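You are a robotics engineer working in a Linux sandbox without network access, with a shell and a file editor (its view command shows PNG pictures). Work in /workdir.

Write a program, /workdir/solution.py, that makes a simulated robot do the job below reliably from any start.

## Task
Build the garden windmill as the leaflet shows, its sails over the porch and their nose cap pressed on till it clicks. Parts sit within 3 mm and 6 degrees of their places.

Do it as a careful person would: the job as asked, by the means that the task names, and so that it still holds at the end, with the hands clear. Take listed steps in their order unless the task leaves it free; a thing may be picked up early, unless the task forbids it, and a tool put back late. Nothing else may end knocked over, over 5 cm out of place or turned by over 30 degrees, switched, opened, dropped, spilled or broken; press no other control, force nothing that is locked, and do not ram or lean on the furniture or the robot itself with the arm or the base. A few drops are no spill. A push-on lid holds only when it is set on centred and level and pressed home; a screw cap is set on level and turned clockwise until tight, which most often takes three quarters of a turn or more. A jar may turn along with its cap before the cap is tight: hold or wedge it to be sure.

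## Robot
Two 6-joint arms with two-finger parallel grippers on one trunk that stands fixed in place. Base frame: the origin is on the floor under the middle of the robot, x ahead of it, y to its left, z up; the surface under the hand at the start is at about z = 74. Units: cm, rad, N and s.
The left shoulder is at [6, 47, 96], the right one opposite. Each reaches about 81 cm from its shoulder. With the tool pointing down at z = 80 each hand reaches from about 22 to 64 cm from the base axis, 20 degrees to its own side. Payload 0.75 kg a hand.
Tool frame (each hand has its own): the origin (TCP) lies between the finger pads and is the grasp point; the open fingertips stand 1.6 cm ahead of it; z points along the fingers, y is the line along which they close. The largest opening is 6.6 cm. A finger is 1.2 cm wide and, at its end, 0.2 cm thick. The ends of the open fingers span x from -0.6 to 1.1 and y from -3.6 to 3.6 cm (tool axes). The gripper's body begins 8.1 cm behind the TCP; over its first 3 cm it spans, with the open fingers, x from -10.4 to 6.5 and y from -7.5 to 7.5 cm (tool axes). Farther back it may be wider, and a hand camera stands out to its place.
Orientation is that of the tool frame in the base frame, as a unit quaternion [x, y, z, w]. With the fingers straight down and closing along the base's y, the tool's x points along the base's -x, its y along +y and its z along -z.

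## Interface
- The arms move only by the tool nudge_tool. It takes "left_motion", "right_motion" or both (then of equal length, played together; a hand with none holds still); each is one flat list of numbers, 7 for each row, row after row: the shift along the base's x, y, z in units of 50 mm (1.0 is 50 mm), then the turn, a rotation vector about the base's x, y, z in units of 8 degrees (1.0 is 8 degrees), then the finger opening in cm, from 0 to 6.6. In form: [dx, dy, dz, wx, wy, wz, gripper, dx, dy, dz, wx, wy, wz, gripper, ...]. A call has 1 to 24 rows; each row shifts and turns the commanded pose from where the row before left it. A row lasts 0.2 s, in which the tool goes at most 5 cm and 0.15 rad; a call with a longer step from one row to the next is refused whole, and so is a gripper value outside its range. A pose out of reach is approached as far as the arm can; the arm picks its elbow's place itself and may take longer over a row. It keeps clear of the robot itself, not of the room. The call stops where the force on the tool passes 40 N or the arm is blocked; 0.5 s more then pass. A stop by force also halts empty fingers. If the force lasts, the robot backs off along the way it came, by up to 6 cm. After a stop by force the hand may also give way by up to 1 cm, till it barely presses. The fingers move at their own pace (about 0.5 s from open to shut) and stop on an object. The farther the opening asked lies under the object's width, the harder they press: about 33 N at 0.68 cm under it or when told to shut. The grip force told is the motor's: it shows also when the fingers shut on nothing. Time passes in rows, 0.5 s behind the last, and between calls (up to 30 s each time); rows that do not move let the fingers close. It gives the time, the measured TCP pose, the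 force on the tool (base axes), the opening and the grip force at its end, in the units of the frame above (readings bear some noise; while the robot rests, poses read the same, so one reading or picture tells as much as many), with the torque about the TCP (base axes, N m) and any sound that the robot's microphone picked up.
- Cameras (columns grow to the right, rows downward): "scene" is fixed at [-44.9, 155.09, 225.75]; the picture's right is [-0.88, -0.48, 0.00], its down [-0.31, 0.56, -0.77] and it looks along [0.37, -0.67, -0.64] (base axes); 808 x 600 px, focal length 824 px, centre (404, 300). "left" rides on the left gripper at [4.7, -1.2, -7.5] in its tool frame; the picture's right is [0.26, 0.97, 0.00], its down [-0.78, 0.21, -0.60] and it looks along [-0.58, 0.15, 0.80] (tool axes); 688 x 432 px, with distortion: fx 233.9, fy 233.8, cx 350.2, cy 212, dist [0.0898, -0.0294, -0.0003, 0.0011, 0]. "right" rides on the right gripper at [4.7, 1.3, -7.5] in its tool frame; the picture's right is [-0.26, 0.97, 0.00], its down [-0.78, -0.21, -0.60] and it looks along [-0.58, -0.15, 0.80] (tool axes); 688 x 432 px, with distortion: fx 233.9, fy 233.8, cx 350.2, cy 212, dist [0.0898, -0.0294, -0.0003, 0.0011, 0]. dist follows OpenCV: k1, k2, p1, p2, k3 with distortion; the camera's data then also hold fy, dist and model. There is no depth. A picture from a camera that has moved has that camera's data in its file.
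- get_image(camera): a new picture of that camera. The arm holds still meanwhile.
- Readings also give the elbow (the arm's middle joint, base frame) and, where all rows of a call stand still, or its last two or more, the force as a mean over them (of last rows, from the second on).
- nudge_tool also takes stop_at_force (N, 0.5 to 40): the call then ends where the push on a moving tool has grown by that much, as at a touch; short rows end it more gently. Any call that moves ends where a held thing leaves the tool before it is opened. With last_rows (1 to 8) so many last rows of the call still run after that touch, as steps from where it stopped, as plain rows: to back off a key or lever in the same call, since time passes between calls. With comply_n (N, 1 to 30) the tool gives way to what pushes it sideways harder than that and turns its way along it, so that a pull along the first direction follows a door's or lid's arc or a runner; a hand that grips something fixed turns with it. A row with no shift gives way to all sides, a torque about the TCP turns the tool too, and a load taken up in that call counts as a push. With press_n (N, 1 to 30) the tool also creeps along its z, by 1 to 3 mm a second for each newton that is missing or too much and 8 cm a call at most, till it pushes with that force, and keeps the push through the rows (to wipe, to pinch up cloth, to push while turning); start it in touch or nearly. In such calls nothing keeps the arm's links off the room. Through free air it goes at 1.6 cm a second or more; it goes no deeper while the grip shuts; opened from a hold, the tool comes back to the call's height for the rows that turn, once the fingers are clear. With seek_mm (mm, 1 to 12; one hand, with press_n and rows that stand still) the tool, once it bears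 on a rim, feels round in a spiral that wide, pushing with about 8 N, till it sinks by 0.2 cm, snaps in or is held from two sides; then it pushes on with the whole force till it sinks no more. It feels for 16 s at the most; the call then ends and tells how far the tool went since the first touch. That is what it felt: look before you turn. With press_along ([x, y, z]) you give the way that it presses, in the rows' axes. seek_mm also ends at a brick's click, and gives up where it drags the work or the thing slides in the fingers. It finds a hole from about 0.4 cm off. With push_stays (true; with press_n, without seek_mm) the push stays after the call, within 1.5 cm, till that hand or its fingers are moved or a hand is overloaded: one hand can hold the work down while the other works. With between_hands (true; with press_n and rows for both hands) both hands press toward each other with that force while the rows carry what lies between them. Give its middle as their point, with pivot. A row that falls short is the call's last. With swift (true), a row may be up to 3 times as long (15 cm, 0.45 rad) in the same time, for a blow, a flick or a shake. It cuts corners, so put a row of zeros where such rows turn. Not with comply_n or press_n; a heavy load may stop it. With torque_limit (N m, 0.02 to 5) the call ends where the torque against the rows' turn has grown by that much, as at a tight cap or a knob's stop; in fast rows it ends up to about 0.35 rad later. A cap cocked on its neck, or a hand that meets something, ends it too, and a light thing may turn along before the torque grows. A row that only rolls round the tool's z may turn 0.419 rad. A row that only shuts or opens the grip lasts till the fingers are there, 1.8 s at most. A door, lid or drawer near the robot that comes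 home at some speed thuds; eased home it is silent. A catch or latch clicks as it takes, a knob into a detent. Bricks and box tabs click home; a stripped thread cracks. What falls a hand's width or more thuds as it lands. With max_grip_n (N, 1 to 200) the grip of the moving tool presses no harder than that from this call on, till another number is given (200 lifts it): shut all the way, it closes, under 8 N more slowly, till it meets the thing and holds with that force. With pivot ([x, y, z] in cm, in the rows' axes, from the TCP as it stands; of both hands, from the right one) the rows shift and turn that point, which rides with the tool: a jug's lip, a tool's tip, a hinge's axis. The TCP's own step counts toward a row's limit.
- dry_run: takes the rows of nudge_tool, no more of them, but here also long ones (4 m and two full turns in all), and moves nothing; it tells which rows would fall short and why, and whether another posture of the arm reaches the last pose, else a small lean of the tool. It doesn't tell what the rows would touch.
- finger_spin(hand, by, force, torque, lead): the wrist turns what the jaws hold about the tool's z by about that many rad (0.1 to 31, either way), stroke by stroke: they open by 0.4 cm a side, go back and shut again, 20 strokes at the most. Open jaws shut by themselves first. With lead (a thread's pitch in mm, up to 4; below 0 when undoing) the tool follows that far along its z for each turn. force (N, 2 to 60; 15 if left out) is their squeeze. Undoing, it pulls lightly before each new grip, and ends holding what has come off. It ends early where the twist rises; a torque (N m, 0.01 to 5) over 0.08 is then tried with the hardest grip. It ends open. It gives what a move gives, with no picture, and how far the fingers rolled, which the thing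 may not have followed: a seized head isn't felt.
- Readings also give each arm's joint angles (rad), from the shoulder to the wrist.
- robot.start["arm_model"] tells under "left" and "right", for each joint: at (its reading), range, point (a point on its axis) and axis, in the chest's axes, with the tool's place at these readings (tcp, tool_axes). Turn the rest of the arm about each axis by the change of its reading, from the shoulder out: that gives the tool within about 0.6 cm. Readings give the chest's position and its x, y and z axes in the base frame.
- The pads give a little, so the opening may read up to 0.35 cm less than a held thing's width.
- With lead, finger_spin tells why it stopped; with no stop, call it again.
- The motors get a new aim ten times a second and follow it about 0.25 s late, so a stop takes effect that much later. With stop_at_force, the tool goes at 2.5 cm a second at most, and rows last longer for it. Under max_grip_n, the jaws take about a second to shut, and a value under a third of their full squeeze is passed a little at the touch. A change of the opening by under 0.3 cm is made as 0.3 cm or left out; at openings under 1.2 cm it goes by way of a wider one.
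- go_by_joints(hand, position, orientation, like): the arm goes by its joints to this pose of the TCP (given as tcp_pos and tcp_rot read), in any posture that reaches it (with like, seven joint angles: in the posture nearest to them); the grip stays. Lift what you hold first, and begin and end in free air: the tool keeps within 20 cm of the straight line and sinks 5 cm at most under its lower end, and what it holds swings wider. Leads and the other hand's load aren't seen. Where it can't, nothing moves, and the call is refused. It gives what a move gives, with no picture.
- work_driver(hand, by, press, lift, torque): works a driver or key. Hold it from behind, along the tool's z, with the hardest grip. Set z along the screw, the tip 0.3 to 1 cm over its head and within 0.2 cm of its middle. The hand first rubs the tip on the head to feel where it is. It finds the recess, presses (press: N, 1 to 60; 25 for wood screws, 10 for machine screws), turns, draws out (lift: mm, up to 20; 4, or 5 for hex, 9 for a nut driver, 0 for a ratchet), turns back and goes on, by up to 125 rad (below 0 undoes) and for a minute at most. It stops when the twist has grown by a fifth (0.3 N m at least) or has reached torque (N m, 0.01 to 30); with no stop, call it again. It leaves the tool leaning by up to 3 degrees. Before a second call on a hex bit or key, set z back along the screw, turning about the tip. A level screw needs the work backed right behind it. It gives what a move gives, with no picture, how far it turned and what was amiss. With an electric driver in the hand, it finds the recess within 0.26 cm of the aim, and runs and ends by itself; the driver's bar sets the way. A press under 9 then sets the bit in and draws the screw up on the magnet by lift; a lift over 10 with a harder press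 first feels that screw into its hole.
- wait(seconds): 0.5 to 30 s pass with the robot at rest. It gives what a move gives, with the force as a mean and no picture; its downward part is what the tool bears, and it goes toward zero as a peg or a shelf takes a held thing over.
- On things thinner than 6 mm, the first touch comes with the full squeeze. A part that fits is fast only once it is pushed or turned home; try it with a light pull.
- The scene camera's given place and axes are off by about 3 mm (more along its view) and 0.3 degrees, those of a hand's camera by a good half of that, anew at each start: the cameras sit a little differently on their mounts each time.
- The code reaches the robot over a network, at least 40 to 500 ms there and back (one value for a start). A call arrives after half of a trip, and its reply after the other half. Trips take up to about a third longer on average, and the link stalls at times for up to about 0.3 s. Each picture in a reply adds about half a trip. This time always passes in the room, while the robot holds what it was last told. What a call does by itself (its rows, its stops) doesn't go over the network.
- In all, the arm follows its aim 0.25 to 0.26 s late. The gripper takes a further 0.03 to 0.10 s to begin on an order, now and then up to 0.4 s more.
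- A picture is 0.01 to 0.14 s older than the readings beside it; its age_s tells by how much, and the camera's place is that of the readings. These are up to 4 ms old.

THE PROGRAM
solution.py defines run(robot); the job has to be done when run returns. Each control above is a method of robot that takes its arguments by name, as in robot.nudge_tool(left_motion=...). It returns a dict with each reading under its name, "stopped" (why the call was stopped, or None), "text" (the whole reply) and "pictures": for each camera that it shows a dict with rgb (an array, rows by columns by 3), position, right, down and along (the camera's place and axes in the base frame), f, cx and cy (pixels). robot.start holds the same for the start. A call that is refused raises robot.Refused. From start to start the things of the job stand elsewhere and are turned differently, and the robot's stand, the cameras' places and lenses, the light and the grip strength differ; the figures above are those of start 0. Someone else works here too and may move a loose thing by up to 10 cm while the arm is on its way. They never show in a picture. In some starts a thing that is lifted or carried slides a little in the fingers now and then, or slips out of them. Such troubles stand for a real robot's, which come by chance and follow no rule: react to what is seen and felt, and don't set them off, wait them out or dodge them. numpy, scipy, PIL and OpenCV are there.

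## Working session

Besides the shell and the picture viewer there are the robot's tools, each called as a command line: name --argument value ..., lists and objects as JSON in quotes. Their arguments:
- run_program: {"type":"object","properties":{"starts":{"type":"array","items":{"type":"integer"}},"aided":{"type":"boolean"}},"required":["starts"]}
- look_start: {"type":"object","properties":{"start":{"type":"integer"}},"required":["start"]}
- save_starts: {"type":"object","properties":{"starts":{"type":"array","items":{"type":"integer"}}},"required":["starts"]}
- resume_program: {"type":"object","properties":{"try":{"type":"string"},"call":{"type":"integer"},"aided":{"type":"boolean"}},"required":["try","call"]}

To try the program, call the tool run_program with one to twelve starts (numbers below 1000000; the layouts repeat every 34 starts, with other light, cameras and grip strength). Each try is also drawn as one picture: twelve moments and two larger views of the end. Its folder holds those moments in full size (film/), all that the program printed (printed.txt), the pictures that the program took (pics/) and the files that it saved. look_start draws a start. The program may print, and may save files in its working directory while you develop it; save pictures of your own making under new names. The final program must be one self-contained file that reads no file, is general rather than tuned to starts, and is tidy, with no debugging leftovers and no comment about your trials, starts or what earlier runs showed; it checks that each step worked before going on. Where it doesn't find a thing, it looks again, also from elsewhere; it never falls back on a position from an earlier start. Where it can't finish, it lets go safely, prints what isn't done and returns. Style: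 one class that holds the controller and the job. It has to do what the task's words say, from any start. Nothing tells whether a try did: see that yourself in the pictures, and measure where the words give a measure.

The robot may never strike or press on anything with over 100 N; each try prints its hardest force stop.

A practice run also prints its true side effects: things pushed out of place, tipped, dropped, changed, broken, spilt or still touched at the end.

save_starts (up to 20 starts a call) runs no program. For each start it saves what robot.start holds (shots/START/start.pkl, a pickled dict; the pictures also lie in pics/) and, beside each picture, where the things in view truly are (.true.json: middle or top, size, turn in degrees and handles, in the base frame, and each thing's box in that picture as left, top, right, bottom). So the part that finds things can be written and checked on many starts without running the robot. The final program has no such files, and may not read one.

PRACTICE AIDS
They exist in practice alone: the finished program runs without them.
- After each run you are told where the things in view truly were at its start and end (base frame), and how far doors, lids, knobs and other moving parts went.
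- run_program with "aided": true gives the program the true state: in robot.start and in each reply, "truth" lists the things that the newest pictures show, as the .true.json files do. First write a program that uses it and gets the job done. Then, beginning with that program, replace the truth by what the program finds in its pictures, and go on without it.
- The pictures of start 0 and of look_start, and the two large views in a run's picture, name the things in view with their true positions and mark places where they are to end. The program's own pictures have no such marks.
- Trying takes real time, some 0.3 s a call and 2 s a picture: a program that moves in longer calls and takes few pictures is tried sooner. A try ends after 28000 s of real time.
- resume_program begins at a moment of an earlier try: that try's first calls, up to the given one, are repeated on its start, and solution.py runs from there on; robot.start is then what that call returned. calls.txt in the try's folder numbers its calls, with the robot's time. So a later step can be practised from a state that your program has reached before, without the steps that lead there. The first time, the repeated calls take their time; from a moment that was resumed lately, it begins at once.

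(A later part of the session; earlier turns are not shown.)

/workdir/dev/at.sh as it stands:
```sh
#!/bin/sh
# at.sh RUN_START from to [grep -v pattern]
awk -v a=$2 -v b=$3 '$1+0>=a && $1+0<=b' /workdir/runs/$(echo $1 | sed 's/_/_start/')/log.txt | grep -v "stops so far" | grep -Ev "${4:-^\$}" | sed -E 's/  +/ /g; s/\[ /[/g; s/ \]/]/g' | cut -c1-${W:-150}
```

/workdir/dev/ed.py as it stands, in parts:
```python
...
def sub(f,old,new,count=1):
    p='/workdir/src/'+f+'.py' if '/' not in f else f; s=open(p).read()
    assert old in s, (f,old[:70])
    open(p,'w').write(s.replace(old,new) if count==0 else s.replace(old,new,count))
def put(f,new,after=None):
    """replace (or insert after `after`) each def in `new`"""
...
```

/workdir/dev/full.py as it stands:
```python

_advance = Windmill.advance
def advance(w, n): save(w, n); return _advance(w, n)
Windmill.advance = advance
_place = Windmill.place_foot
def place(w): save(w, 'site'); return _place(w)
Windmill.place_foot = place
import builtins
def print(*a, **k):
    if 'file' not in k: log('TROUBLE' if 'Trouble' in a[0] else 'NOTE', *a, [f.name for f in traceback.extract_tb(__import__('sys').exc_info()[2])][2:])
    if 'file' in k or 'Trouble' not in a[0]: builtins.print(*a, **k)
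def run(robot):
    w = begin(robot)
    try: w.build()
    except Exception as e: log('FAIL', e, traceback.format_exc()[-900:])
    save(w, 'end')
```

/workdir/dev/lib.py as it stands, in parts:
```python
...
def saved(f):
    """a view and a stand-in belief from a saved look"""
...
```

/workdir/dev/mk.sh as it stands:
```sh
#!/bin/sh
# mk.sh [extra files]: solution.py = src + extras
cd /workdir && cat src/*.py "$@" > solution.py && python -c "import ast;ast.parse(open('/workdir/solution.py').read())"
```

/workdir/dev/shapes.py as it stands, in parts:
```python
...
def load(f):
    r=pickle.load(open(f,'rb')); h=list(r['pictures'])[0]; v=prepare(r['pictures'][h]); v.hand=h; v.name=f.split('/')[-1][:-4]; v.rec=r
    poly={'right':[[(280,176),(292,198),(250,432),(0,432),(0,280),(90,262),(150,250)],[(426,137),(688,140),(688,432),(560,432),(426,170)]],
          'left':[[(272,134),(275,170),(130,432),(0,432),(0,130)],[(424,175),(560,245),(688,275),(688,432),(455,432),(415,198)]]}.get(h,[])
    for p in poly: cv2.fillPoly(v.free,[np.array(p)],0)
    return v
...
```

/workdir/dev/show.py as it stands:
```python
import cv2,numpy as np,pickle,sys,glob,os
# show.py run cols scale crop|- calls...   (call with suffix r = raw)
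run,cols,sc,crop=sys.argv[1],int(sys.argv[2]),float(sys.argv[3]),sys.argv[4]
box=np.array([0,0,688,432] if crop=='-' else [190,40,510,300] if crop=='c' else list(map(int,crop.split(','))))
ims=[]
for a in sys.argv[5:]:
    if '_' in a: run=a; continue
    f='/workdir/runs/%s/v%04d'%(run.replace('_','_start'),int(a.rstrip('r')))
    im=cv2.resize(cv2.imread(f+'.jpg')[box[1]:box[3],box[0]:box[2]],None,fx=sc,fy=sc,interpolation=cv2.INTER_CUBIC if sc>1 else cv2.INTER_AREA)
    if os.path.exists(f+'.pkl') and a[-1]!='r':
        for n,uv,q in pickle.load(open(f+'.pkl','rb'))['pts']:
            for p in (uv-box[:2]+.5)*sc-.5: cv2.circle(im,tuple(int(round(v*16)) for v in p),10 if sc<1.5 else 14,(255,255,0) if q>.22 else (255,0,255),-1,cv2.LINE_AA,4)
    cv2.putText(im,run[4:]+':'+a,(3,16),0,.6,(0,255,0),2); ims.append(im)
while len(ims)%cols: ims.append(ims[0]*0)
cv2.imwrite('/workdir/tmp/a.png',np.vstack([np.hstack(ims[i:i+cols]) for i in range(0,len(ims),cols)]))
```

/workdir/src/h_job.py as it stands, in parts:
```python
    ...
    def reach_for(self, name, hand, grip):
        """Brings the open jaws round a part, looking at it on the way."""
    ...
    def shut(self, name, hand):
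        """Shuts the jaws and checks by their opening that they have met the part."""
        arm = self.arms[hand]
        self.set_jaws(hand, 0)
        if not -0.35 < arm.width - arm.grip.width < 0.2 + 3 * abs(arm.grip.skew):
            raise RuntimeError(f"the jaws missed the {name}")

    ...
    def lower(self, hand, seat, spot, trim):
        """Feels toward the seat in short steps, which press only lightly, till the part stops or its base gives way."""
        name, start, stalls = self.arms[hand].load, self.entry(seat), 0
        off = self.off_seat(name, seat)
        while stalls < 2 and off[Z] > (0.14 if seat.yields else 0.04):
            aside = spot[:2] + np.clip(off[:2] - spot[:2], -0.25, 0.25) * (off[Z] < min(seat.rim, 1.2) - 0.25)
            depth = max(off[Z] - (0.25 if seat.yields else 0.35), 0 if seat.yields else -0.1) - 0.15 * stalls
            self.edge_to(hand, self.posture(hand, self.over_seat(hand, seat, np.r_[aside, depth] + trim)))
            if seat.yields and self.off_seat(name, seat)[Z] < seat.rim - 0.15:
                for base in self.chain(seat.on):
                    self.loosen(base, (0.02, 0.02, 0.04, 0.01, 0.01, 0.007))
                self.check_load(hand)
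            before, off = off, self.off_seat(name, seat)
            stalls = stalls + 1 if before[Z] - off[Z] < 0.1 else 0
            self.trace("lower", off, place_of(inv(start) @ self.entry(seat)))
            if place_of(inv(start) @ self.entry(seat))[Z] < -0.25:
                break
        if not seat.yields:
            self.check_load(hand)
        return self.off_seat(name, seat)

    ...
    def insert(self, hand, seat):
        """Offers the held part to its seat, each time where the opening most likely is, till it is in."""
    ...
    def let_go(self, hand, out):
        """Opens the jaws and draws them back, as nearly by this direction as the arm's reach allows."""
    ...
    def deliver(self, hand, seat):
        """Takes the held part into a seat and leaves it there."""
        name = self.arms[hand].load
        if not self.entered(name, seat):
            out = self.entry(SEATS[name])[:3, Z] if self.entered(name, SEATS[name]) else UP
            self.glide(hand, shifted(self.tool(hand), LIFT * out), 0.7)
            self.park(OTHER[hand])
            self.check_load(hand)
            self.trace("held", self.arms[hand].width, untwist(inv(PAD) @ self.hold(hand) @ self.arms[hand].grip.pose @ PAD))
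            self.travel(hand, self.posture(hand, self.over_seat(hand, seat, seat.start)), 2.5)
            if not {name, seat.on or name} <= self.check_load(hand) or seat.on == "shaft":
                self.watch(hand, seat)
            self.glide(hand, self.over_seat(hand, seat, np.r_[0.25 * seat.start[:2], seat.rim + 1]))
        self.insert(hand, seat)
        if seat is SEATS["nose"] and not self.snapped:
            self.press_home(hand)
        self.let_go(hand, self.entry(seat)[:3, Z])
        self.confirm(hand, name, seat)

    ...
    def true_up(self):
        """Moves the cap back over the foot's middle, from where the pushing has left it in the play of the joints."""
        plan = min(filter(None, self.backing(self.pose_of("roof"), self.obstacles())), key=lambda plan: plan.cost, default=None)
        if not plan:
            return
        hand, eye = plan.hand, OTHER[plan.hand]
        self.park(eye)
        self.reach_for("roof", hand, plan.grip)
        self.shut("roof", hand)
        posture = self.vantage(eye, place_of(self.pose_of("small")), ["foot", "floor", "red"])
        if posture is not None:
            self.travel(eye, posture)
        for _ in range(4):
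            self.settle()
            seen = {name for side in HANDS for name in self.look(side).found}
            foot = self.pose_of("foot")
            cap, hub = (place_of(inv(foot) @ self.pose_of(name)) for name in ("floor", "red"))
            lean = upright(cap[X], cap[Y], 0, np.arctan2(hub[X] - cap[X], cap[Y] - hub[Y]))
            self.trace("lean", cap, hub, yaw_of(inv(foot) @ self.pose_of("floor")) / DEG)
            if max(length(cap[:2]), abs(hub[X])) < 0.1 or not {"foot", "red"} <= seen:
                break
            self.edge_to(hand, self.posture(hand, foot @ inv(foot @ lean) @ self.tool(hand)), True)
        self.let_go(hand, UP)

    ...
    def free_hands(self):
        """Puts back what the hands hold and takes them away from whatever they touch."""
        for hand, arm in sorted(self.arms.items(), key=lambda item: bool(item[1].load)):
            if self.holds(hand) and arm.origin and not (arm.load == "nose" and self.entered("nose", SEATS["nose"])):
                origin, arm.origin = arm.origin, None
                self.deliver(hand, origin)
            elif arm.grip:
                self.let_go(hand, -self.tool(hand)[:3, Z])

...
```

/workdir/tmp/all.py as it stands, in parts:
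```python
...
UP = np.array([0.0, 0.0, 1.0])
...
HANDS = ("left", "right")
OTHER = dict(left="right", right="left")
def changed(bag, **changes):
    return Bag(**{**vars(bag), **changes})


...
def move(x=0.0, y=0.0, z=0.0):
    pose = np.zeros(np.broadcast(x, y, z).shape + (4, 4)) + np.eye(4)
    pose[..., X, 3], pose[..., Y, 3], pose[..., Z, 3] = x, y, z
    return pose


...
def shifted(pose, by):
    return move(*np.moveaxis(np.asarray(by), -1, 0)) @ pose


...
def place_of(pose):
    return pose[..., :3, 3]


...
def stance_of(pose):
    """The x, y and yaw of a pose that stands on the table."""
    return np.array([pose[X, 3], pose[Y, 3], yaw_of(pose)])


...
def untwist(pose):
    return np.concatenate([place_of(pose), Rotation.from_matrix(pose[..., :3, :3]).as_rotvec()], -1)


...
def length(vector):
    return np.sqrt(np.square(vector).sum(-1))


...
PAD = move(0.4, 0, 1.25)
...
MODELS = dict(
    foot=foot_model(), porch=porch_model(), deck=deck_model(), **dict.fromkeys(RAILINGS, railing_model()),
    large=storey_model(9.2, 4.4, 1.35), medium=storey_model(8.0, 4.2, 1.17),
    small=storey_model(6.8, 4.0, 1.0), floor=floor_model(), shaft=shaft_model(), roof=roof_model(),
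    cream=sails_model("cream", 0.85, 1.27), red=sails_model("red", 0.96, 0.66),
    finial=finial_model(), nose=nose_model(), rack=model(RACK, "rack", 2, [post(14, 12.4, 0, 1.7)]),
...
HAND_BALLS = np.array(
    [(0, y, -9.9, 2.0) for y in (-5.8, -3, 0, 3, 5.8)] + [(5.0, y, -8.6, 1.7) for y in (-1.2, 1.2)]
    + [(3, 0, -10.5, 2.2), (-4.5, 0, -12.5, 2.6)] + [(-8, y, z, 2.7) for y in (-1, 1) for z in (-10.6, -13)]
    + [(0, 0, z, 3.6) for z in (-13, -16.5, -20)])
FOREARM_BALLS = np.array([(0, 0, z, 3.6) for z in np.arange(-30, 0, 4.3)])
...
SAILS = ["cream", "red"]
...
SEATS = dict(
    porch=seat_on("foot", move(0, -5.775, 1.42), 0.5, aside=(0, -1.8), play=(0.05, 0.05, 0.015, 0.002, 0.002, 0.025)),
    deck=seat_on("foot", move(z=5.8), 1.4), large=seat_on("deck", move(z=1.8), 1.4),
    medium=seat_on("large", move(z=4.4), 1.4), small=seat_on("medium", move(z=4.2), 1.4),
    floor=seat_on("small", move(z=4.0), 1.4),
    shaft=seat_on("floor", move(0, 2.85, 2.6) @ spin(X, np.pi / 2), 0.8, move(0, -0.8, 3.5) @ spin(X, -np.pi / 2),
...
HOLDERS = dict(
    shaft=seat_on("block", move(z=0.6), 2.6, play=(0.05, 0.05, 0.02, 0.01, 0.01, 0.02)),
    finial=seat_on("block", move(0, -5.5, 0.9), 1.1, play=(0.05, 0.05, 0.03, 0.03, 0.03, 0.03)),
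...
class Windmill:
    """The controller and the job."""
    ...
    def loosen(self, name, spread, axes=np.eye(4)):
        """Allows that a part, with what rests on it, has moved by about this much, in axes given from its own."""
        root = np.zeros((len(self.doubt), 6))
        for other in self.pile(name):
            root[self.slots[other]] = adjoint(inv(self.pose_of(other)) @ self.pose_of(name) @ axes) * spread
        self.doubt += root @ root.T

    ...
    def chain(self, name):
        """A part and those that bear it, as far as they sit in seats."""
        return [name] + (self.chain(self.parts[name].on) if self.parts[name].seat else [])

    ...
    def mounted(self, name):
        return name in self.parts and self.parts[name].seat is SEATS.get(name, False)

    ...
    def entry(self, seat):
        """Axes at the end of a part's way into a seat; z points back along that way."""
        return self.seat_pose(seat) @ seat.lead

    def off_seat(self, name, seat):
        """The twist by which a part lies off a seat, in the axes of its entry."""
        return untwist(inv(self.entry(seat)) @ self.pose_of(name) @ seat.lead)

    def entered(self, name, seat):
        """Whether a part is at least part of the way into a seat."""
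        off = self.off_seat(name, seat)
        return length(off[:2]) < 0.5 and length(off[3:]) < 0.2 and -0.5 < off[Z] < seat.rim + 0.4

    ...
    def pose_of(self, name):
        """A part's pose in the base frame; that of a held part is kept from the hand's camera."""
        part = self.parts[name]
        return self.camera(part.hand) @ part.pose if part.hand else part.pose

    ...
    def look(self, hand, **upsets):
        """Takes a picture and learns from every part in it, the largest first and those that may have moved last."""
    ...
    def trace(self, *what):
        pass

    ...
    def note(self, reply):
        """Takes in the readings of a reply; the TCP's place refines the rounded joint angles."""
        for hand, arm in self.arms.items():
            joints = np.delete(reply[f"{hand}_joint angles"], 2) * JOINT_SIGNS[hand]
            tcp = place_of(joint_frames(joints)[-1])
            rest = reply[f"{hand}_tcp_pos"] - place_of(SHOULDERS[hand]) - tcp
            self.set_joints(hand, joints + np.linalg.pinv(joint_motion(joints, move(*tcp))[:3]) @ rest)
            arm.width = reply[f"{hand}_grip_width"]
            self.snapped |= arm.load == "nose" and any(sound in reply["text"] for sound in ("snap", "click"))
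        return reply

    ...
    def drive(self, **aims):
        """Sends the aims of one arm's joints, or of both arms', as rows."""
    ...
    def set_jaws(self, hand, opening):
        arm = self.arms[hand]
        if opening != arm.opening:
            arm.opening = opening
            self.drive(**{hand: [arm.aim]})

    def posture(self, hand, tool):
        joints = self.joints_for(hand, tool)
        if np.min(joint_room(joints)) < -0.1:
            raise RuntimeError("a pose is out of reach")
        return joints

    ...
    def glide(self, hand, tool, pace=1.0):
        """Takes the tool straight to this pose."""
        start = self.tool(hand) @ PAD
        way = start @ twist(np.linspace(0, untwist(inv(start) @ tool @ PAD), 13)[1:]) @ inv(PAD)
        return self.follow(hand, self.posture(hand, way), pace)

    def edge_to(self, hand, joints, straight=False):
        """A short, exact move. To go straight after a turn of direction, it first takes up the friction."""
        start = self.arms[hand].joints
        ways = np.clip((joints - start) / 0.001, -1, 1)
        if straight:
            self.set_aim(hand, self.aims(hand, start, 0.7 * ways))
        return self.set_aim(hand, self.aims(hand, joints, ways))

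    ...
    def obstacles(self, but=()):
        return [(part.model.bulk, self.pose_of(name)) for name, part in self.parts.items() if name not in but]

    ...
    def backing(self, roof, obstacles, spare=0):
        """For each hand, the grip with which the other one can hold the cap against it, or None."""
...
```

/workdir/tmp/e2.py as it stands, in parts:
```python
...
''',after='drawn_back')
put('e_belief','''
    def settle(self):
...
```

```bash
cd /workdir; grep -h "heard" runs/03[678]_start*/log.txt | cut -d' ' -f2- | sort | uniq -c; grep "left the tool\|leaves the tool\|has left" runs/03[678]_start*/log.txt | grep -v NOTE | cut -c1-110; for s in "60 786 806" "61 708 728" "66 743 762"; do set -- $s; W=170 dev/at.sh 038_$1 $2 $3 cand; done
```

```text
     27 NOTE heard: snap
      5 NOTE heard: thud
      1 NOTE heard: thud, thud
runs/036_start39/log.txt:104 TROUBLE Trouble with the foot: the move was cut short (stopped in row 14 (left ha
runs/036_start39/log.txt:746 TROUBLE Trouble with the roof: the roof has left the hand. ['advance', '<genexpr>
runs/036_start42/log.txt:82 TROUBLE Trouble with the foot: the move was cut short (stopped in row 11 (left han
runs/036_start42/log.txt:105 TROUBLE Trouble with the foot: the move was cut short (stopped in row 11 (left ha
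runs/036_start42/log.txt:1287 TROUBLE Trouble with the medium: the move was cut short (stopped in row 8 (left 
runs/036_start42/log.txt:1311 TROUBLE Trouble with the medium: the move was cut short (stopped in row 8 (left 
runs/036_start43/log.txt:135 TROUBLE Trouble with the foot: the move was cut short (stopped in row 10 (right h
runs/036_start47/log.txt:651 TROUBLE Trouble with the floor: the move was cut short (stopped in row 5 (right h
runs/037_start49/log.txt:82 TROUBLE Trouble with the foot: the move was cut short (stopped in row 17 (right ha
runs/037_start49/log.txt:143 TROUBLE Trouble with the deck: the move was cut short (stopped in row 7 (left han
runs/037_start49/log.txt:171 TROUBLE Trouble with the deck: the move was cut short (stopped in row 5 (left han
runs/037_start51/log.txt:97 TROUBLE Trouble with the foot: the move was cut short (stopped in row 14 (right ha
runs/037_start51/log.txt:201 TROUBLE Trouble with the foot: the move was cut short (stopped (right hand): the 
runs/037_start52/log.txt:87 TROUBLE Trouble with the foot: the move was cut short (stopped in row 15 (right ha
runs/037_start52/log.txt:165 TROUBLE Trouble with the foot: the move was cut short (stopped (right hand): the 
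runs/037_start54/log.txt:122 TROUBLE Trouble with the foot: the move was cut short (stopped in row 13 (right h
runs/037_start54/log.txt:149 TROUBLE Trouble with the foot: the move was cut short (stopped in row 12 (right h
runs/037_start55/log.txt:165 TROUBLE Trouble with the foot: the move was cut short (stopped in row 19 (right h
runs/037_start57/log.txt:207 TROUBLE Trouble with the foot: the move was cut short (stopped (left hand): the h
runs/037_start57/log.txt:770 TROUBLE Trouble with the medium: the move was cut short (stopped in row 7 (left h
runs/037_start58/log.txt:156 TROUBLE Trouble with the foot: the move was cut short (stopped in row 11 (right h
runs/037_start58/log.txt:204 TROUBLE Trouble with the foot: the move was cut short (stopped in row 9 (right ha
runs/038_start60/log.txt:796 TROUBLE Trouble with the floor: the move was cut short (stopped in row 7 (right h
runs/038_start61/log.txt:718 TROUBLE Trouble with the floor: the move was cut short (stopped in row 7 (right h
runs/038_start66/log.txt:753 TROUBLE Trouble with the floor: the move was cut short (stopped in row 5 (right h
788 look right foo:34 blo:66 dec:63 por:49 rai1:64 sha:43 flo:55
792 look right flo:40 foo:34 blo:65 por:58
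792 at grip [0.05 0.01 0.02 0. 0. 0.]
795 look right foo:38 dec:69 blo:72 por:52 rai1:58 flo:39
795 held 3.69 [-0. 0.02 -0.08 -0. 0. 0.]
796 NOTE heard: thud
796 NOTE stopped in row 7 (right hand): the held thing left the tool; the commanded pose is now the measured one
796 TROUBLE Trouble with the floor: the move was cut short (stopped in row 7 (right hand): the held thing left the tool; the commanded pose is now the measured one). ['ad
802 look right dec:39 foo:39 sma:74 lar:55 med:50 cre:69 rac:46 rai8:57 rai1:56 fin:56 rai7:35 rai4:46 rai6:50 nos:66 flo:1
804 look right dec:42 foo:14 rac:57 lar:56 med:46 sma:75 rai2:58 rai1:55 rai4:52 rai3:42 blo:65 rai8:50 por:0 rai6:43 rai7:49 flo:1
804 review floor -2
710 look right blo:66 fin:54 foo:46 flo:55
714 look right flo:50 fin:51 foo:33 blo:67
714 at grip [-0.03 -0.01 0.03 0.01 0. -0.]
717 look right foo:53 fin:55 flo:49
717 held 3.69 [0.03 -0. -0.03 -0.01 -0. -0.]
718 NOTE stopped in row 7 (right hand): the held thing left the tool; the commanded pose is now the measured one
718 TROUBLE Trouble with the floor: the move was cut short (stopped in row 7 (right hand): the held thing left the tool; the commanded pose is now the measured one). ['ad
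724 look right cre:69 blo:75 dec:50 rai2:66 rai3:66 sha:40 foo:49 nos:57 flo:0
726 look right foo:30 blo:65 roo:59 cre:76 sha:46 dec:38 nos:66 flo:0
726 review floor -2
744 look right cre:62 blo:36 sha:3 flo:56
748 look right flo:52 cre:63 blo:35
748 at grip [0.11 0.09 -0.01 0. -0. -0.]
751 look right cre:64 blo:40 flo:51
751 held 3.69 [-0.13 0.01 0.01 -0.01 0.01 0.]
753 NOTE heard: thud
753 NOTE stopped in row 5 (right hand): the held thing left the tool; the commanded pose is now the measured one
753 TROUBLE Trouble with the floor: the move was cut short (stopped in row 5 (right hand): the held thing left the tool; the commanded pose is now the measured one). ['ad
762 look left dec:30 rac:25 lar:45 sma:60 cre:59 roo:51 rai5:54 rai1:53 rai2:60 rai4:43 flo:1
```

```bash
cd /workdir; for s in "60 780 860" "61 700 790" "66 735 830"; do set -- $s; W=150 dev/at.sh 038_$1 $2 $3 "look\|hover\|lower" | grep -v "cand" | head -14;  W=150 dev/at.sh 038_$1 $2 $3 | grep cand | sort -k7 -n -r | head -2; done; cat > tmp/d5.py <<'E'
exec(open('/workdir/dev/lib.py').read())
for r in ('038_60_795','038_61_717','038_66_751'):
    w,v=saved(r); print(r,place_of(v.parts['floor']),'foot',place_of(v.parts['foot']),'shaft',place_of(v.parts['shaft']))
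E
python tmp/d5.py
```

```text
784 look left dec:36 med:45 lar:42 cre:62 rai3:57 flo:42 rai8:61 rai2:58 sha:35 blo:72 rai7:57 sma:55
784 left small True [-0.01 0.05 -0. 0. 0. 0.01]
784 ===== floor cpu 91
784 plan floor to small skew 0.00 right 0.60 3.70 -0.50
788 look right foo:34 blo:66 dec:63 por:49 rai1:64 sha:43 flo:55
792 look right flo:40 foo:34 blo:65 por:58
792 at grip [0.05 0.01 0.02 0. 0. 0.]
795 look right foo:38 dec:69 blo:72 por:52 rai1:58 flo:39
795 held 3.69 [-0. 0.02 -0.08 -0. 0. 0.]
796 NOTE heard: thud
796 NOTE stopped in row 7 (right hand): the held thing left the tool; the commanded pose is now the measured one
796 TROUBLE Trouble with the floor: the move was cut short (stopped in row 7 (right hand): the held thing left the tool; the commanded pose is now the
802 look right dec:39 foo:39 sma:74 lar:55 med:50 cre:69 rac:46 rai8:57 rai1:56 fin:56 rai7:35 rai4:46 rai6:50 nos:66 flo:1
804 look right dec:42 foo:14 rac:57 lar:56 med:46 sma:75 rai2:58 rai1:55 rai4:52 rai3:42 blo:65 rai8:50 por:0 rai6:43 rai7:49 flo:1
813 cand green [39.42 -19.33] 56.53 0.30 0.59 1.00
700 look right dec:36 foo:40 med:51 rac:46 lar:67 flo:55 rai4:49 rai5:53 rai1:64 rai7:66 rai2:56 rai8:60 fin:56 sma:63
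701 look left dec:32 med:48 lar:50 rac:40 rai2:53 rai1:44 rai8:58 rai3:65 rai5:53 rai7:62 rai6:78 flo:51 sma:53
706 look left dec:25 med:29 lar:37 rac:30 rai2:52 rai1:51 rai8:62 rai7:68 rai6:65 rai5:49 rai4:52 flo:48 rai3:60 sma:59
707 look right dec:35 foo:39 sma:74 med:48 rac:49 lar:65 flo:57 rai4:50 rai5:55 rai1:63 rai7:62 rai2:57 rai8:62 fin:57
707 left small True [-0.04 0.02 -0.01 0. 0. -0.01]
707 ===== floor cpu 96
707 plan floor to small skew 0.00 right 0.60 3.70 0.17
710 look right blo:66 fin:54 foo:46 flo:55
714 look right flo:50 fin:51 foo:33 blo:67
714 at grip [-0.03 -0.01 0.03 0.01 0. -0.]
717 look right foo:53 fin:55 flo:49
717 held 3.69 [0.03 -0. -0.03 -0.01 -0. -0.]
718 NOTE stopped in row 7 (right hand): the held thing left the tool; the commanded pose is now the measured one
718 TROUBLE Trouble with the floor: the move was cut short (stopped in row 7 (right hand): the held thing left the tool; the commanded pose is now the
733 cand green [36.72 -19.38] -31.87 0.31 0.60 1.00
735 lower [-0.03 -0.02 -0. 0. 0. 0.] [0. -0. 0.]
736 look left dec:25 med:33 lar:50 rai3:47 cre:48 rai8:47 rai7:57 rai4:38 sma:41
741 look left dec:25 med:34 lar:43 cre:48 rai3:57 rai8:42 rai7:56 rai2:55 roo:59 rai4:44 fin:46 sma:47
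741 left small True [-0.01 -0.02 -0.03 -0. -0. -0.]
741 ===== floor cpu 84
741 plan floor to small skew 0.00 right 0.39 3.70 0.34
744 look right cre:62 blo:36 sha:3 flo:56
748 look right flo:52 cre:63 blo:35
748 at grip [0.11 0.09 -0.01 0. -0. -0.]
751 look right cre:64 blo:40 flo:51
751 held 3.69 [-0.13 0.01 0.01 -0.01 0.01 0.]
753 NOTE heard: thud
753 NOTE stopped in row 5 (right hand): the held thing left the tool; the commanded pose is now the measured one
753 TROUBLE Trouble with the floor: the move was cut short (stopped in row 5 (right hand): the held thing left the tool; the commanded pose is now the
772 cand green [34.05 -12.98] 25.07 0.25 0.48 1.00
772 cand green [34.2 -13.24] 27.25 0.23 0.48 1.00
038_60_795 [ 39.71 -17.96  77.62] foot [39.21 -1.   74.04] shaft [ 42.14 -29.45  74.63]
038_61_717 [ 35.25 -19.89  77.65] foot [36.17 -1.3  74.05] shaft [ 40.34 -43.07  74.61]
038_66_751 [ 54.1  -47.65  77.71] foot [32.8   2.05 74.06] shaft [ 42.91 -41.8   74.61]
```

```bash
cd /workdir; cat dev/ed.py; cat dev/mock.py; cat dev/mockall.sh
```

```text
import re
def sub(f,old,new,count=1):
    p='/workdir/src/'+f+'.py' if '/' not in f else f; s=open(p).read()
    assert old in s, (f,old[:70])
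    open(p,'w').write(s.replace(old,new) if count==0 else s.replace(old,new,count))
def put(f,new,after=None):
    """replace (or insert after `after`) each def in `new`"""
    p='/workdir/src/'+f+'.py'; s=open(p).read()
    ind=re.match(r'\n*( *)',new).group(1)
    def span(name):
        m=re.search(r'^(%s@\w+\n)?%sdef %s\(.*?(?=^%s\S|^\S|\Z)'%(ind,ind,name,ind),s,re.S|re.M)
        return m and m.span()
    for m in re.finditer(r'^(?:%s@\w+\n)?%sdef (\w+)\(.*?(?=^%s\S|\Z)'%(ind,ind,ind),new,re.S|re.M):
        name=m.group(1); body=m.group(0).rstrip()+('\n\n' if ind else '\n\n\n'); sp=span(name)
        if sp: s=s[:sp[0]]+body+s[sp[1]:]
        else:
            e=span(after)[1] if after else len(s); s=s[:e]+body+s[e:]
        after=name
    open(p,'w').write(s)
def drop(f,name,ind='    '):
    p='/workdir/src/'+f+'.py'; s=open(p).read()
    m=re.search(r'^(%s@\w+\n)?%sdef %s\(.*?(?=^%s\S|^\S|\Z)'%(ind,ind,name,ind),s,re.S|re.M)
    open(p,'w').write(s[:m.start()]+s[m.end():])
"""mock.py LAYOUT... : runs solution.py's run() on a kinematic stand-in, no vision, no physics"""
import os; os.environ.setdefault('OPENBLAS_NUM_THREADS','1')
import sys,pickle,glob,time
L=pickle.load(open('/workdir/tmp/layouts.pkl','rb'))
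def go(s):
    d='/workdir/runs/mock_start%d'%s; os.makedirs(d,exist_ok=True); os.chdir(d)
    for f in glob.glob('*'): os.remove(f)
    G={}; exec(compile(open('/workdir/solution.py').read(),'/workdir/solution.py','exec'),G); globals().update({k:v for k,v in G.items() if k not in('L','go','print')})
    W=G['Windmill']; start=pickle.load(open(f'/workdir/shots/{s}/start.pkl','rb')); box=Bag(grip=None,n=0,seat=None)
    class Robot:
        class Refused(Exception): pass
        def __init__(r):
            r.start=start; r.q={h:np.delete(start['arm_model'][h]['at'],2)*JOINT_SIGNS[h] for h in HANDS}; r.aim=dict(r.q); r.w=dict.fromkeys(HANDS,6.6)
        def to(r,h,aim):
            r.aim[h]=aim
            for _ in range(4): q=r.q[h]; r.q[h]=np.clip(q,aim-(box.w.aims(h,q,1)-q),aim-(box.w.aims(h,q,-1)-q))
        def reply(r):
            box.n+=1; o=dict(stopped=None,text='click' if length(box.w.arms['left'].push[:3])>15 else 'time')
            for h in HANDS: o.update({h+'_joint angles':np.insert(r.q[h]*JOINT_SIGNS[h],2,0),h+'_tcp_pos':place_of(SHOULDERS[h]@joint_frames(r.q[h])[-1]),h+'_grip_width':r.w[h],h+'_wrist_force':[0]*3,h+'_moment':[0]*3})
            return o
        def nudge_tool(r,**k):
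            for h in HANDS:
                rows=np.reshape(k.get(h+'_motion',[]),(-1,7)); assert len(rows)<=24
                for row in rows:
                    assert length(row[:3])<=1 and length(row[3:6])*8*DEG<=.15 and 0<=row[6]<=6.6,row
                    p=joint_frames(r.aim[h])[-1]; p[:3,3]+=row[:3]*5; p[:3,:3]=Rotation.from_rotvec(row[3:6]*8*DEG).as_matrix()@p[:3,:3]
                    r.to(h,solve_joints(p)); r.w[h]=row[6] or (r.w[h] if box.w.arms[h].load else box.grip.width-.1)
            return r.reply()
        def go_by_joints(r,hand,like,**k):
            q0=r.q[hand]; r.to(hand,np.delete(like,2)*JOINT_SIGNS[hand]); w=box.w
            if box.seat:
                z0,z1=[(inv(w.entry(box.seat))@w.tool(hand,q)@w.hold(hand)@box.seat.lead)[Z,3] for q in (q0,r.q[hand])]
                if z1<0: r.q[hand]=q0+(r.q[hand]-q0)*max(z0,0)/(max(z0,0)-z1)
            return r.reply()
        def wait(r,**k): return r.reply()
    def take_stock(w):
        box.w=w; P,w.table=L[s]
        for n,(p,on) in P.items(): w.enter(n,p,[.05]*3+[.005]*3); w.parts[n].on=on
        if 'nose' not in P: w.enter('nose',upright(30,-30,TABLE,0),[.05]*6)
        for n in RAILINGS+['shaft']: w.parts[n].seat=HOLDERS[n]
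        for h in HANDS: w.arms[h].view=develop(start['pictures'][h]); w.arms[h].view.hand=h
    def look(w,hand,**k): box.n+=1; G['R'].n+=1; return Bag(found=list(w.parts),fits={},pose=w.camera(hand))
    reach=W.reach_for
    def reach_for(w,name,hand,grip,*a): box.grip=grip; return reach(w,name,hand,grip,*a)
    low=W.lower
    def lower(w,hand,seat,*a):
        box.seat=seat
        try: return low(w,hand,seat,*a)
        finally: box.seat=None
    W.lower=lower
    W.take_stock,W.look,W.reach_for=take_stock,look,reach_for
    import io,contextlib
    t=time.time()
    with contextlib.redirect_stdout(io.StringIO()): G['run'](Robot())
    pass; text=open('log.txt').read()
    print(s,'calls',box.n,'%.0fs'%(time.time()-t),'carries',text.count(' plan '),'slides',text.count(' slide '),'missing',[n for n in STEPS if not box.w.mounted(n)][-4:],[l[:170] for l in text.split('\n') if 'FAIL' in l or 'TROUBLE' in l or 'Error' in l][:2],text.count('TROUBLE'),flush=True)
for s in sys.argv[1:]: go(int(s))
#!/bin/sh
# mockall.sh [layouts]: two at a time
cd /workdir; [ $# = 0 ] && set -- $(seq 0 33)
echo "$@" | tr ' ' '\n' | xargs -P 2 -n 1 timeout 900 python dev/mock.py 2>&1 | grep -v '\^\^' | cut -c1-420 > tmp/mock.txt; sort -n tmp/mock.txt
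```

```bash
cd /workdir; grep -h "left nose" runs/03[678]_start*/log.txt | awk '{print $4}' | sort | uniq -c; cat > tmp/e.py <<'E'
import sys; sys.path.insert(0,'/workdir/dev')
from ed import *
put('h_job','''
    def squeeze(self, hand, give):
        """Pushes the hands toward each other along the shaft, ever harder, till the nose clicks or they have closed in by `give`."""
        other, along = OTHER[hand], -self.entry(SEATS["nose"])[:3, Z]
        homes, trims = {side: self.tool(side) for side in HANDS}, dict.fromkeys(HANDS, 0)
        force, felt, rise = 0.0, 0.0, 2.0
        for turn in range(60):
            gone = {side: place_of(self.tool(side) - homes[side]) for side in HANDS}
            sunk = (gone[hand] - gone[other]) @ along
            self.trace("press", force, sunk, gone[hand] @ self.pose_of("roof")[:3, :3], gone[other] @ self.pose_of("roof")[:3, :3], felt)
            if self.snapped or turn > 35 or felt > 34 or sunk > give:
                rise = -6.0
            if rise < 0 and force == 0:
                break
            steady = max(length(gone[other]), length(gone[hand] - sunk * along)) < 0.3
            force, aims = max(0.0, force + rise * (steady or rise < 0)), {}
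            for side, sign in ((hand, 1), (other, -1)):
                self.arms[side].push[:3] = sign * force * along
                due = self.posture(side, shifted(homes[side], along * sunk * (sign > 0)))
                miss = due - self.arms[side].joints
                trims[side] += 0.5 * (miss - np.clip(miss, -0.002, 0.002))
                aims[side] = [self.aims(side, due, 0) + trims[side]]
            reply = self.drive(**aims)
            felt = max(length(reply[f"{side}_wrist_force"]) for side in HANDS)

    def point_at_nose(self, hand):
        """Leaves the nose on its pin and brings the shut fingertips up to its dome."""
        arm, seat = self.arms[hand], SEATS["nose"]
        grip, out = arm.grip, self.entry(seat)[:3, Z]
        self.let_go(hand, out)
        self.seat("nose", changed(seat, pose=seat.pose @ move(z=0.15), play=(0.05, 0.05, 0.1, 0.04, 0.04, 0.02)))
        self.allow_lean(seat)
        self.look(hand)
        arm.grip = grip
        self.set_jaws(hand, 0)
        tool = self.tool(hand)
        tips = tool @ PAD @ move(np.clip(-3 * out @ tool[:3, X], -0.45, 0.45), 0, 0.3)
        tool = shifted(tool, place_of(self.pose_of("nose") @ move(z=MODELS["nose"].high[Z]) - tips))
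        self.glide(hand, shifted(tool, 0.7 * out))
        self.edge_to(hand, self.posture(hand, tool))
        self.trace("dome", untwist(inv(tool) @ self.tool(hand)), self.off_seat("nose", seat), self.look(hand).found)

    def press_home(self, hand):
        """Presses the nose on till it clicks, while the other hand holds the cap against it.

        If it slides in the jaws before it clicks, the fingertips push it the rest of the way.
        """
        other, plan = OTHER[hand], self.backing(self.pose_of("roof"), self.obstacles())[HANDS.index(hand)]
        if not plan:
            raise RuntimeError("no hand can hold the cap")
        self.reach_for("roof", other, plan.grip)
        self.shut("roof", other)
        self.squeeze(hand, 0.5)
        if not self.snapped:
            self.point_at_nose(hand)
            self.squeeze(hand, 1.0)
        self.let_go(other, UP)
''',after='insert')
sub('h_job','''                for base in self.chain(seat.on):
                    self.loosen(base, (0.02, 0.02, 0.04, 0.01, 0.01, 0.007))
''','''                self.allow_lean(seat)
''')
put('e_belief','''
    def allow_lean(self, seat):
        """Allows that the parts under a seat have given way a little to a push."""
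        for base in self.chain(seat.on):
            self.loosen(base, (0.02, 0.02, 0.04, 0.01, 0.01, 0.007))
''',after='settle')
sub('h_job','''        self.insert(hand, seat)
''','''        self.insert(hand, seat)
        self.arms[hand].origin = None
''')
sub('h_job',''' and not (arm.load == "nose" and self.entered("nose", SEATS["nose"])):''',':')
sub('h_job','''not {"foot", "red"} <= seen''','''not seen & {"floor", *SAILS}''')
sub('f_motion','''            self.snapped |= arm.load == "nose" and any(sound in reply["text"] for sound in ("snap", "click"))
''','''        self.snapped |= self.mounted("red") and any(sound in reply["text"] for sound in ("snap", "click"))
''')
sub('f_motion','if opening != arm.opening:','if opening != arm.opening or opening > arm.width + 0.5:')
sub('c_arm','''    + [(0, 0, z, 3.6)''','''    + [(x, y, -8.9, 0.9) for x in (-0.9, 0.9) for y in (-6.8, 6.8)] + [(-3, 0, -9.7, 1.8)]
    + [(0, 0, z, 3.6)''')
sub('e_belief','2.6, play=(0.05, 0.05, 0.02, 0.01, 0.01, 0.02))','2.6, play=(0.05, 0.05, 0.02, 0.025, 0.025, 0.03))')
E
python tmp/e.py; grep -n "def squeeze\|def point_at\|def press_home\|def let_go" src/h_job.py; grep -n "HAND_BALLS" src/*.py; W=170 dev/at.sh 038_66 20 760 | grep -o "^[0-9]* \|blo:[0-9]*\|sha:[0-9]*" | tr '\n' ' ' | sed 's/\([0-9]*  \)*\([0-9]*  \)/\n\2/g' | tail -12
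```

```text
      1 False
     49 True
247:    def squeeze(self, hand, give):
271:    def point_at_nose(self, hand):
288:    def press_home(self, hand):
304:    def let_go(self, hand, out):
src/c_arm.py:88:HAND_BALLS = np.array(
src/c_arm.py:103:    return np.vstack([np.c_[fingers, (0.06 + 0.02 * spare) * (1.55 - fingers[:, Z])], HAND_BALLS + (0, 0, 0, 0.5 + 0.15 * spare)])
src/g_plan.py:22:        theirs = self.arm_balls(OTHER[hand], other.joints, np.vstack([HAND_BALLS, finger_balls(other.width)]))
src/g_plan.py:108:        centres, radii = self.arm_balls(OTHER[hand], other.joints, HAND_BALLS)
255  blo:69 
272  blo:24 
318  sha:19 blo:24 
322  sha:14 blo:27 
325  sha:15 blo:27 
327  sha:21 blo:28 
329  sha:18 blo:28 
334  blo:30 
744  blo:36 sha:3 
748  blo:35 
751  blo:40 
753  
```

```bash
cd /workdir; W=150 dev/at.sh 038_66 245 275 "hover\|lower" | cut -c1-150; cd dev; python show.py 038_66 3 1 - 255 272 318 744
```

```text
246 look right cre:74 roo:57 blo:14 flo:56 sha:59 por:66
250 look right cre:75 roo:61 blo:6 por:60 flo:77
250 at grip [0.09 0.06 -0.01 -0. 0. -0.]
253 look right cre:77 roo:59 blo:19 sha:60 flo:70 por:61
253 held 2.50 [-0.08 0.02 -0.01 0. -0. -0.]
255 look right foo:51 blo:69 roo:35 cre:40 por:64
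259 look right foo:47 roo:35 cre:46 por:63
259 hover [0. 0. 0.75] [-0.12 0.01 0.68 0. 0. 0.] [0.04 -0. 0.01]
262 look right foo:46 roo:41 cre:49 por:60
262 hover [0. 0. 0.75] [-0.05 0.01 0.63 0. 0. 0.01] [0.03 -0.02 0.03]
263 lower [0.1 -0.03 0.38 -0. -0. -0.] [-0. 0. 0.]
264 lower [0.06 -0.04 0.05 -0. -0. -0.] [-0. 0. 0.]
265 lower [0.09 -0.02 0.07 0.01 0. -0.] [-0. 0. 0.]
266 lower [0.13 0.01 0.04 0. -0. 0.] [-0. 0. 0.]
267 look right foo:46 roo:44 por:56
272 look right foo:42 cre:69 roo:56 blo:24 red:21 por:81
272 left porch True [0.03 0.04 0.03 -0. 0. 0.]
272 ===== deck cpu 41
272 plan deck to foot skew 0.00 left 0.11 3.00 -0.17
275 look left rac:26 rai1:27 fin:56 foo:17 dec:52
```

View /workdir/tmp/a.png

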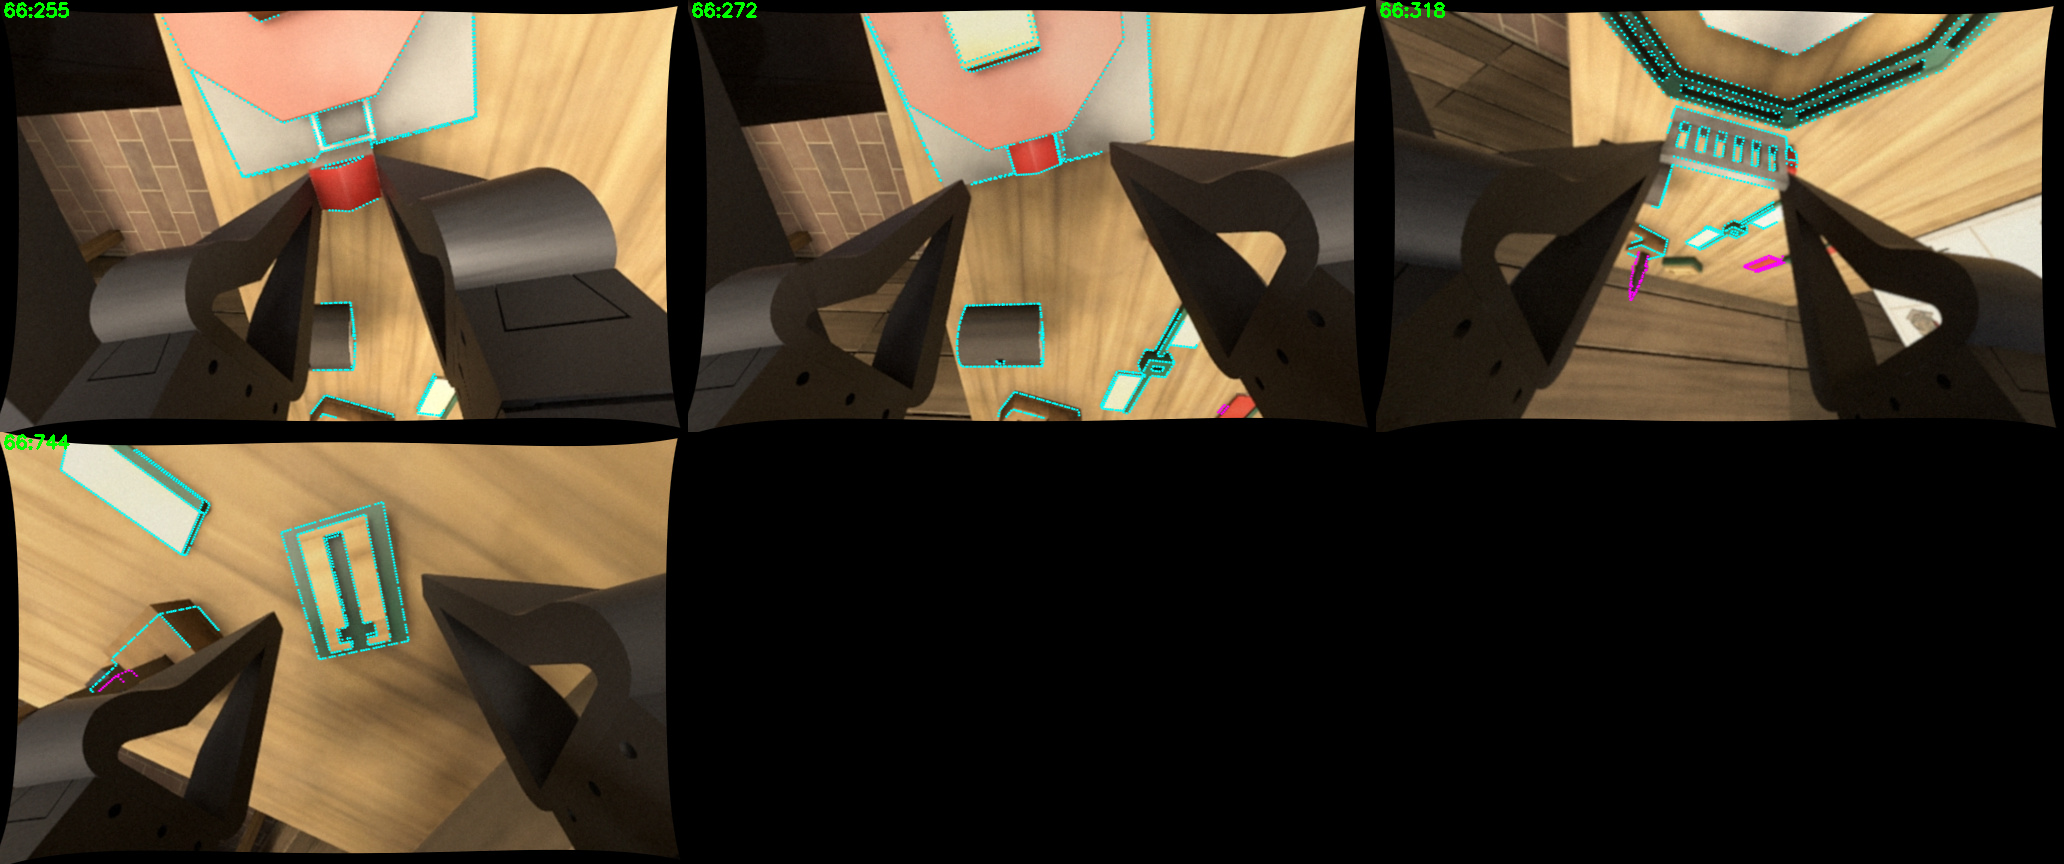

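```bash
cd /workdir; cat > tmp/d6.py <<'E'
exec(open('/workdir/dev/lib.py').read())
last=None
for f in sorted(glob.glob('runs/038_start66/v*.pkl')):
    d=pickle.load(open(f,'rb')); q={n:q for n,_,q in d['pts']}
    if 'block' in q:
        s=stance_of(d['parts']['block'])
        if last is None or length(s-last[0])>0.08 or abs(q['block']-last[1])>0.2: print(f[-8:-4],s,round(q['block'],2),round(q.get('shaft',-1),2),place_of(d['parts']['shaft'])); last=s,q['block']
E
python tmp/d6.py | head -40; grep " plan " runs/038_start66/log.txt | head -8
```

```text
0067 [ 42.87 -41.9   -1.87] 0.16 -1 [ 42.87 -41.9   74.6 ]
0091 [ 42.88 -41.9   -1.87] 0.46 -1 [ 42.95 -41.91  74.61]
0246 [ 42.84 -41.88  -1.86] 0.14 0.6 [ 42.92 -41.89  74.62]
0255 [ 42.84 -41.86  -1.86] 0.69 -1 [ 42.92 -41.87  74.61]
0272 [ 42.84 -41.86  -1.86] 0.25 -1 [ 42.92 -41.86  74.61]
0823 [ 42.87 -41.46  -1.85] 0.35 0.3 [ 42.97 -41.37  74.61]
0864 [ 43.09 -41.25  -1.85] 0.78 -1 [31.7   4.79 96.82]
55 plan porch to None skew 0.00 right 0.68 2.60 0.17
78 plan floor to None skew 0.00 right 0.65 3.70 -0.00
104 plan nose to None skew 0.00 left 0.59 2.00 0.17
243 plan porch to foot skew 0.00 right 0.14 2.60 0.17
272 plan deck to foot skew 0.00 left 0.11 3.00 -0.17
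306 plan railing 1 to deck skew 0.00 left 1.78 5.40 -0.34
334 plan railing 8 to deck skew 0.00 left 0.20 0.50 0.34
374 plan railing 2 to deck skew 0.00 left 0.27 0.50 0.34
```

```bash
cd /workdir; cat > dev/force2.py <<'E'
_squeeze = Windmill.squeeze; FORCED = []
def squeeze(w, hand, give):
    if not FORCED: FORCED.append(1); give = 0.025
    return _squeeze(w, hand, give)
Windmill.squeeze = squeeze
E
dev/mk.sh dev/debug.py dev/force2.py dev/full.py; timeout 570 dev/mockall.sh 3 4 5 6 7 8 9 10 11 12 13 28 31 33; grep -A12 "plan nose to shaft" runs/mock_start4/log.txt | tail -5; grep "dome" runs/mock_start*/log.txt | head -3 | cut -c1-200
```

```text
3 calls 956 44s carries 25 slides 3 missing [] [] 0
4 calls 904 45s carries 24 slides 2 missing [] [] 0
5 calls 908 49s carries 22 slides 4 missing [] [] 0
6 calls 922 54s carries 23 slides 3 missing [] [] 0
7 calls 803 39s carries 21 slides 1 missing [] [] 0
8 calls 910 39s carries 25 slides 1 missing [] [] 0
9 calls 970 42s carries 23 slides 5 missing [] [] 0
10 calls 844 75s carries 23 slides 1 missing [] [] 0
11 calls 866 48s carries 24 slides 1 missing [] [] 0
12 calls 948 44s carries 25 slides 3 missing [] [] 0
13 calls 944 55s carries 24 slides 3 missing [] [] 0
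28 calls 853 43s carries 23 slides 1 missing [] [] 0
31 calls 1016 50s carries 26 slides 4 missing [] [] 0
33 calls 835 56s carries 21 slides 3 missing [] [] 0
827 lower [-0.    0.07  0.    0.   -0.    0.  ] [-0.  0.  0.]
833 at grip [ 0.  0. -0. -0. -0. -0.]
834 press 0.00 0.00 [0. 0. 0.] [0. 0. 0.] 0.00
835 press 2.00 0.00 [0. 0. 0.] [0. 0. 0.] 0.00
836 press 4.00 0.00 [0. 0. 0.] [0. 0. 0.] 0.00
```

```bash
cd /workdir; sed -i "s/give = 0.025/give = -1 if 'mock' in os.getcwd() else 0.025/" dev/force2.py; dev/mk.sh dev/debug.py dev/force2.py dev/full.py; timeout 570 dev/mockall.sh 7 8; grep -B3 -A4 "dome" runs/mock_start7/log.txt | cut -c1-200; tail -3 runs/mock_start7/log.txt | cut -c1-200
```

```text
7 calls 814 41s carries 21 slides 1 missing [] [] 0
8 calls 919 41s carries 25 slides 1 missing [] [] 0
724 lower [-0.  0.  0. -0.  0. -0.] [0. 0. 0.]
729 at grip [-0.  0.  0. -0. -0.  0.]
730 press 0.00 0.00 [0. 0. 0.] [0. 0. 0.] 0.00
739 dome [ 0. -0.  0.  0.  0.  0.] [-0.    0.    0.15  0.   -0.   -0.  ] ['foot', 'red', 'leaflet', 'deck', 'rack', 'railing 1', 'railing 2', 'railing 3', 'railing 4', 'railing 5', 'railing 6', 'raili
739 press 0.00 0.00 [0. 0. 0.] [0. 0. 0.] 0.00
740 press 2.00 0.00 [0. 0. 0.] [0. 0. 0.] 0.00
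741 press 4.00 0.00 [0. 0. 0.] [0. 0. 0.] 0.00
742 press 6.00 0.00 [0. 0. 0.] [0. 0. 0.] 0.00
813 unseen set()
814 NOTE The windmill is built and its nose cap has clicked. []
814 ===== end cpu 41
```

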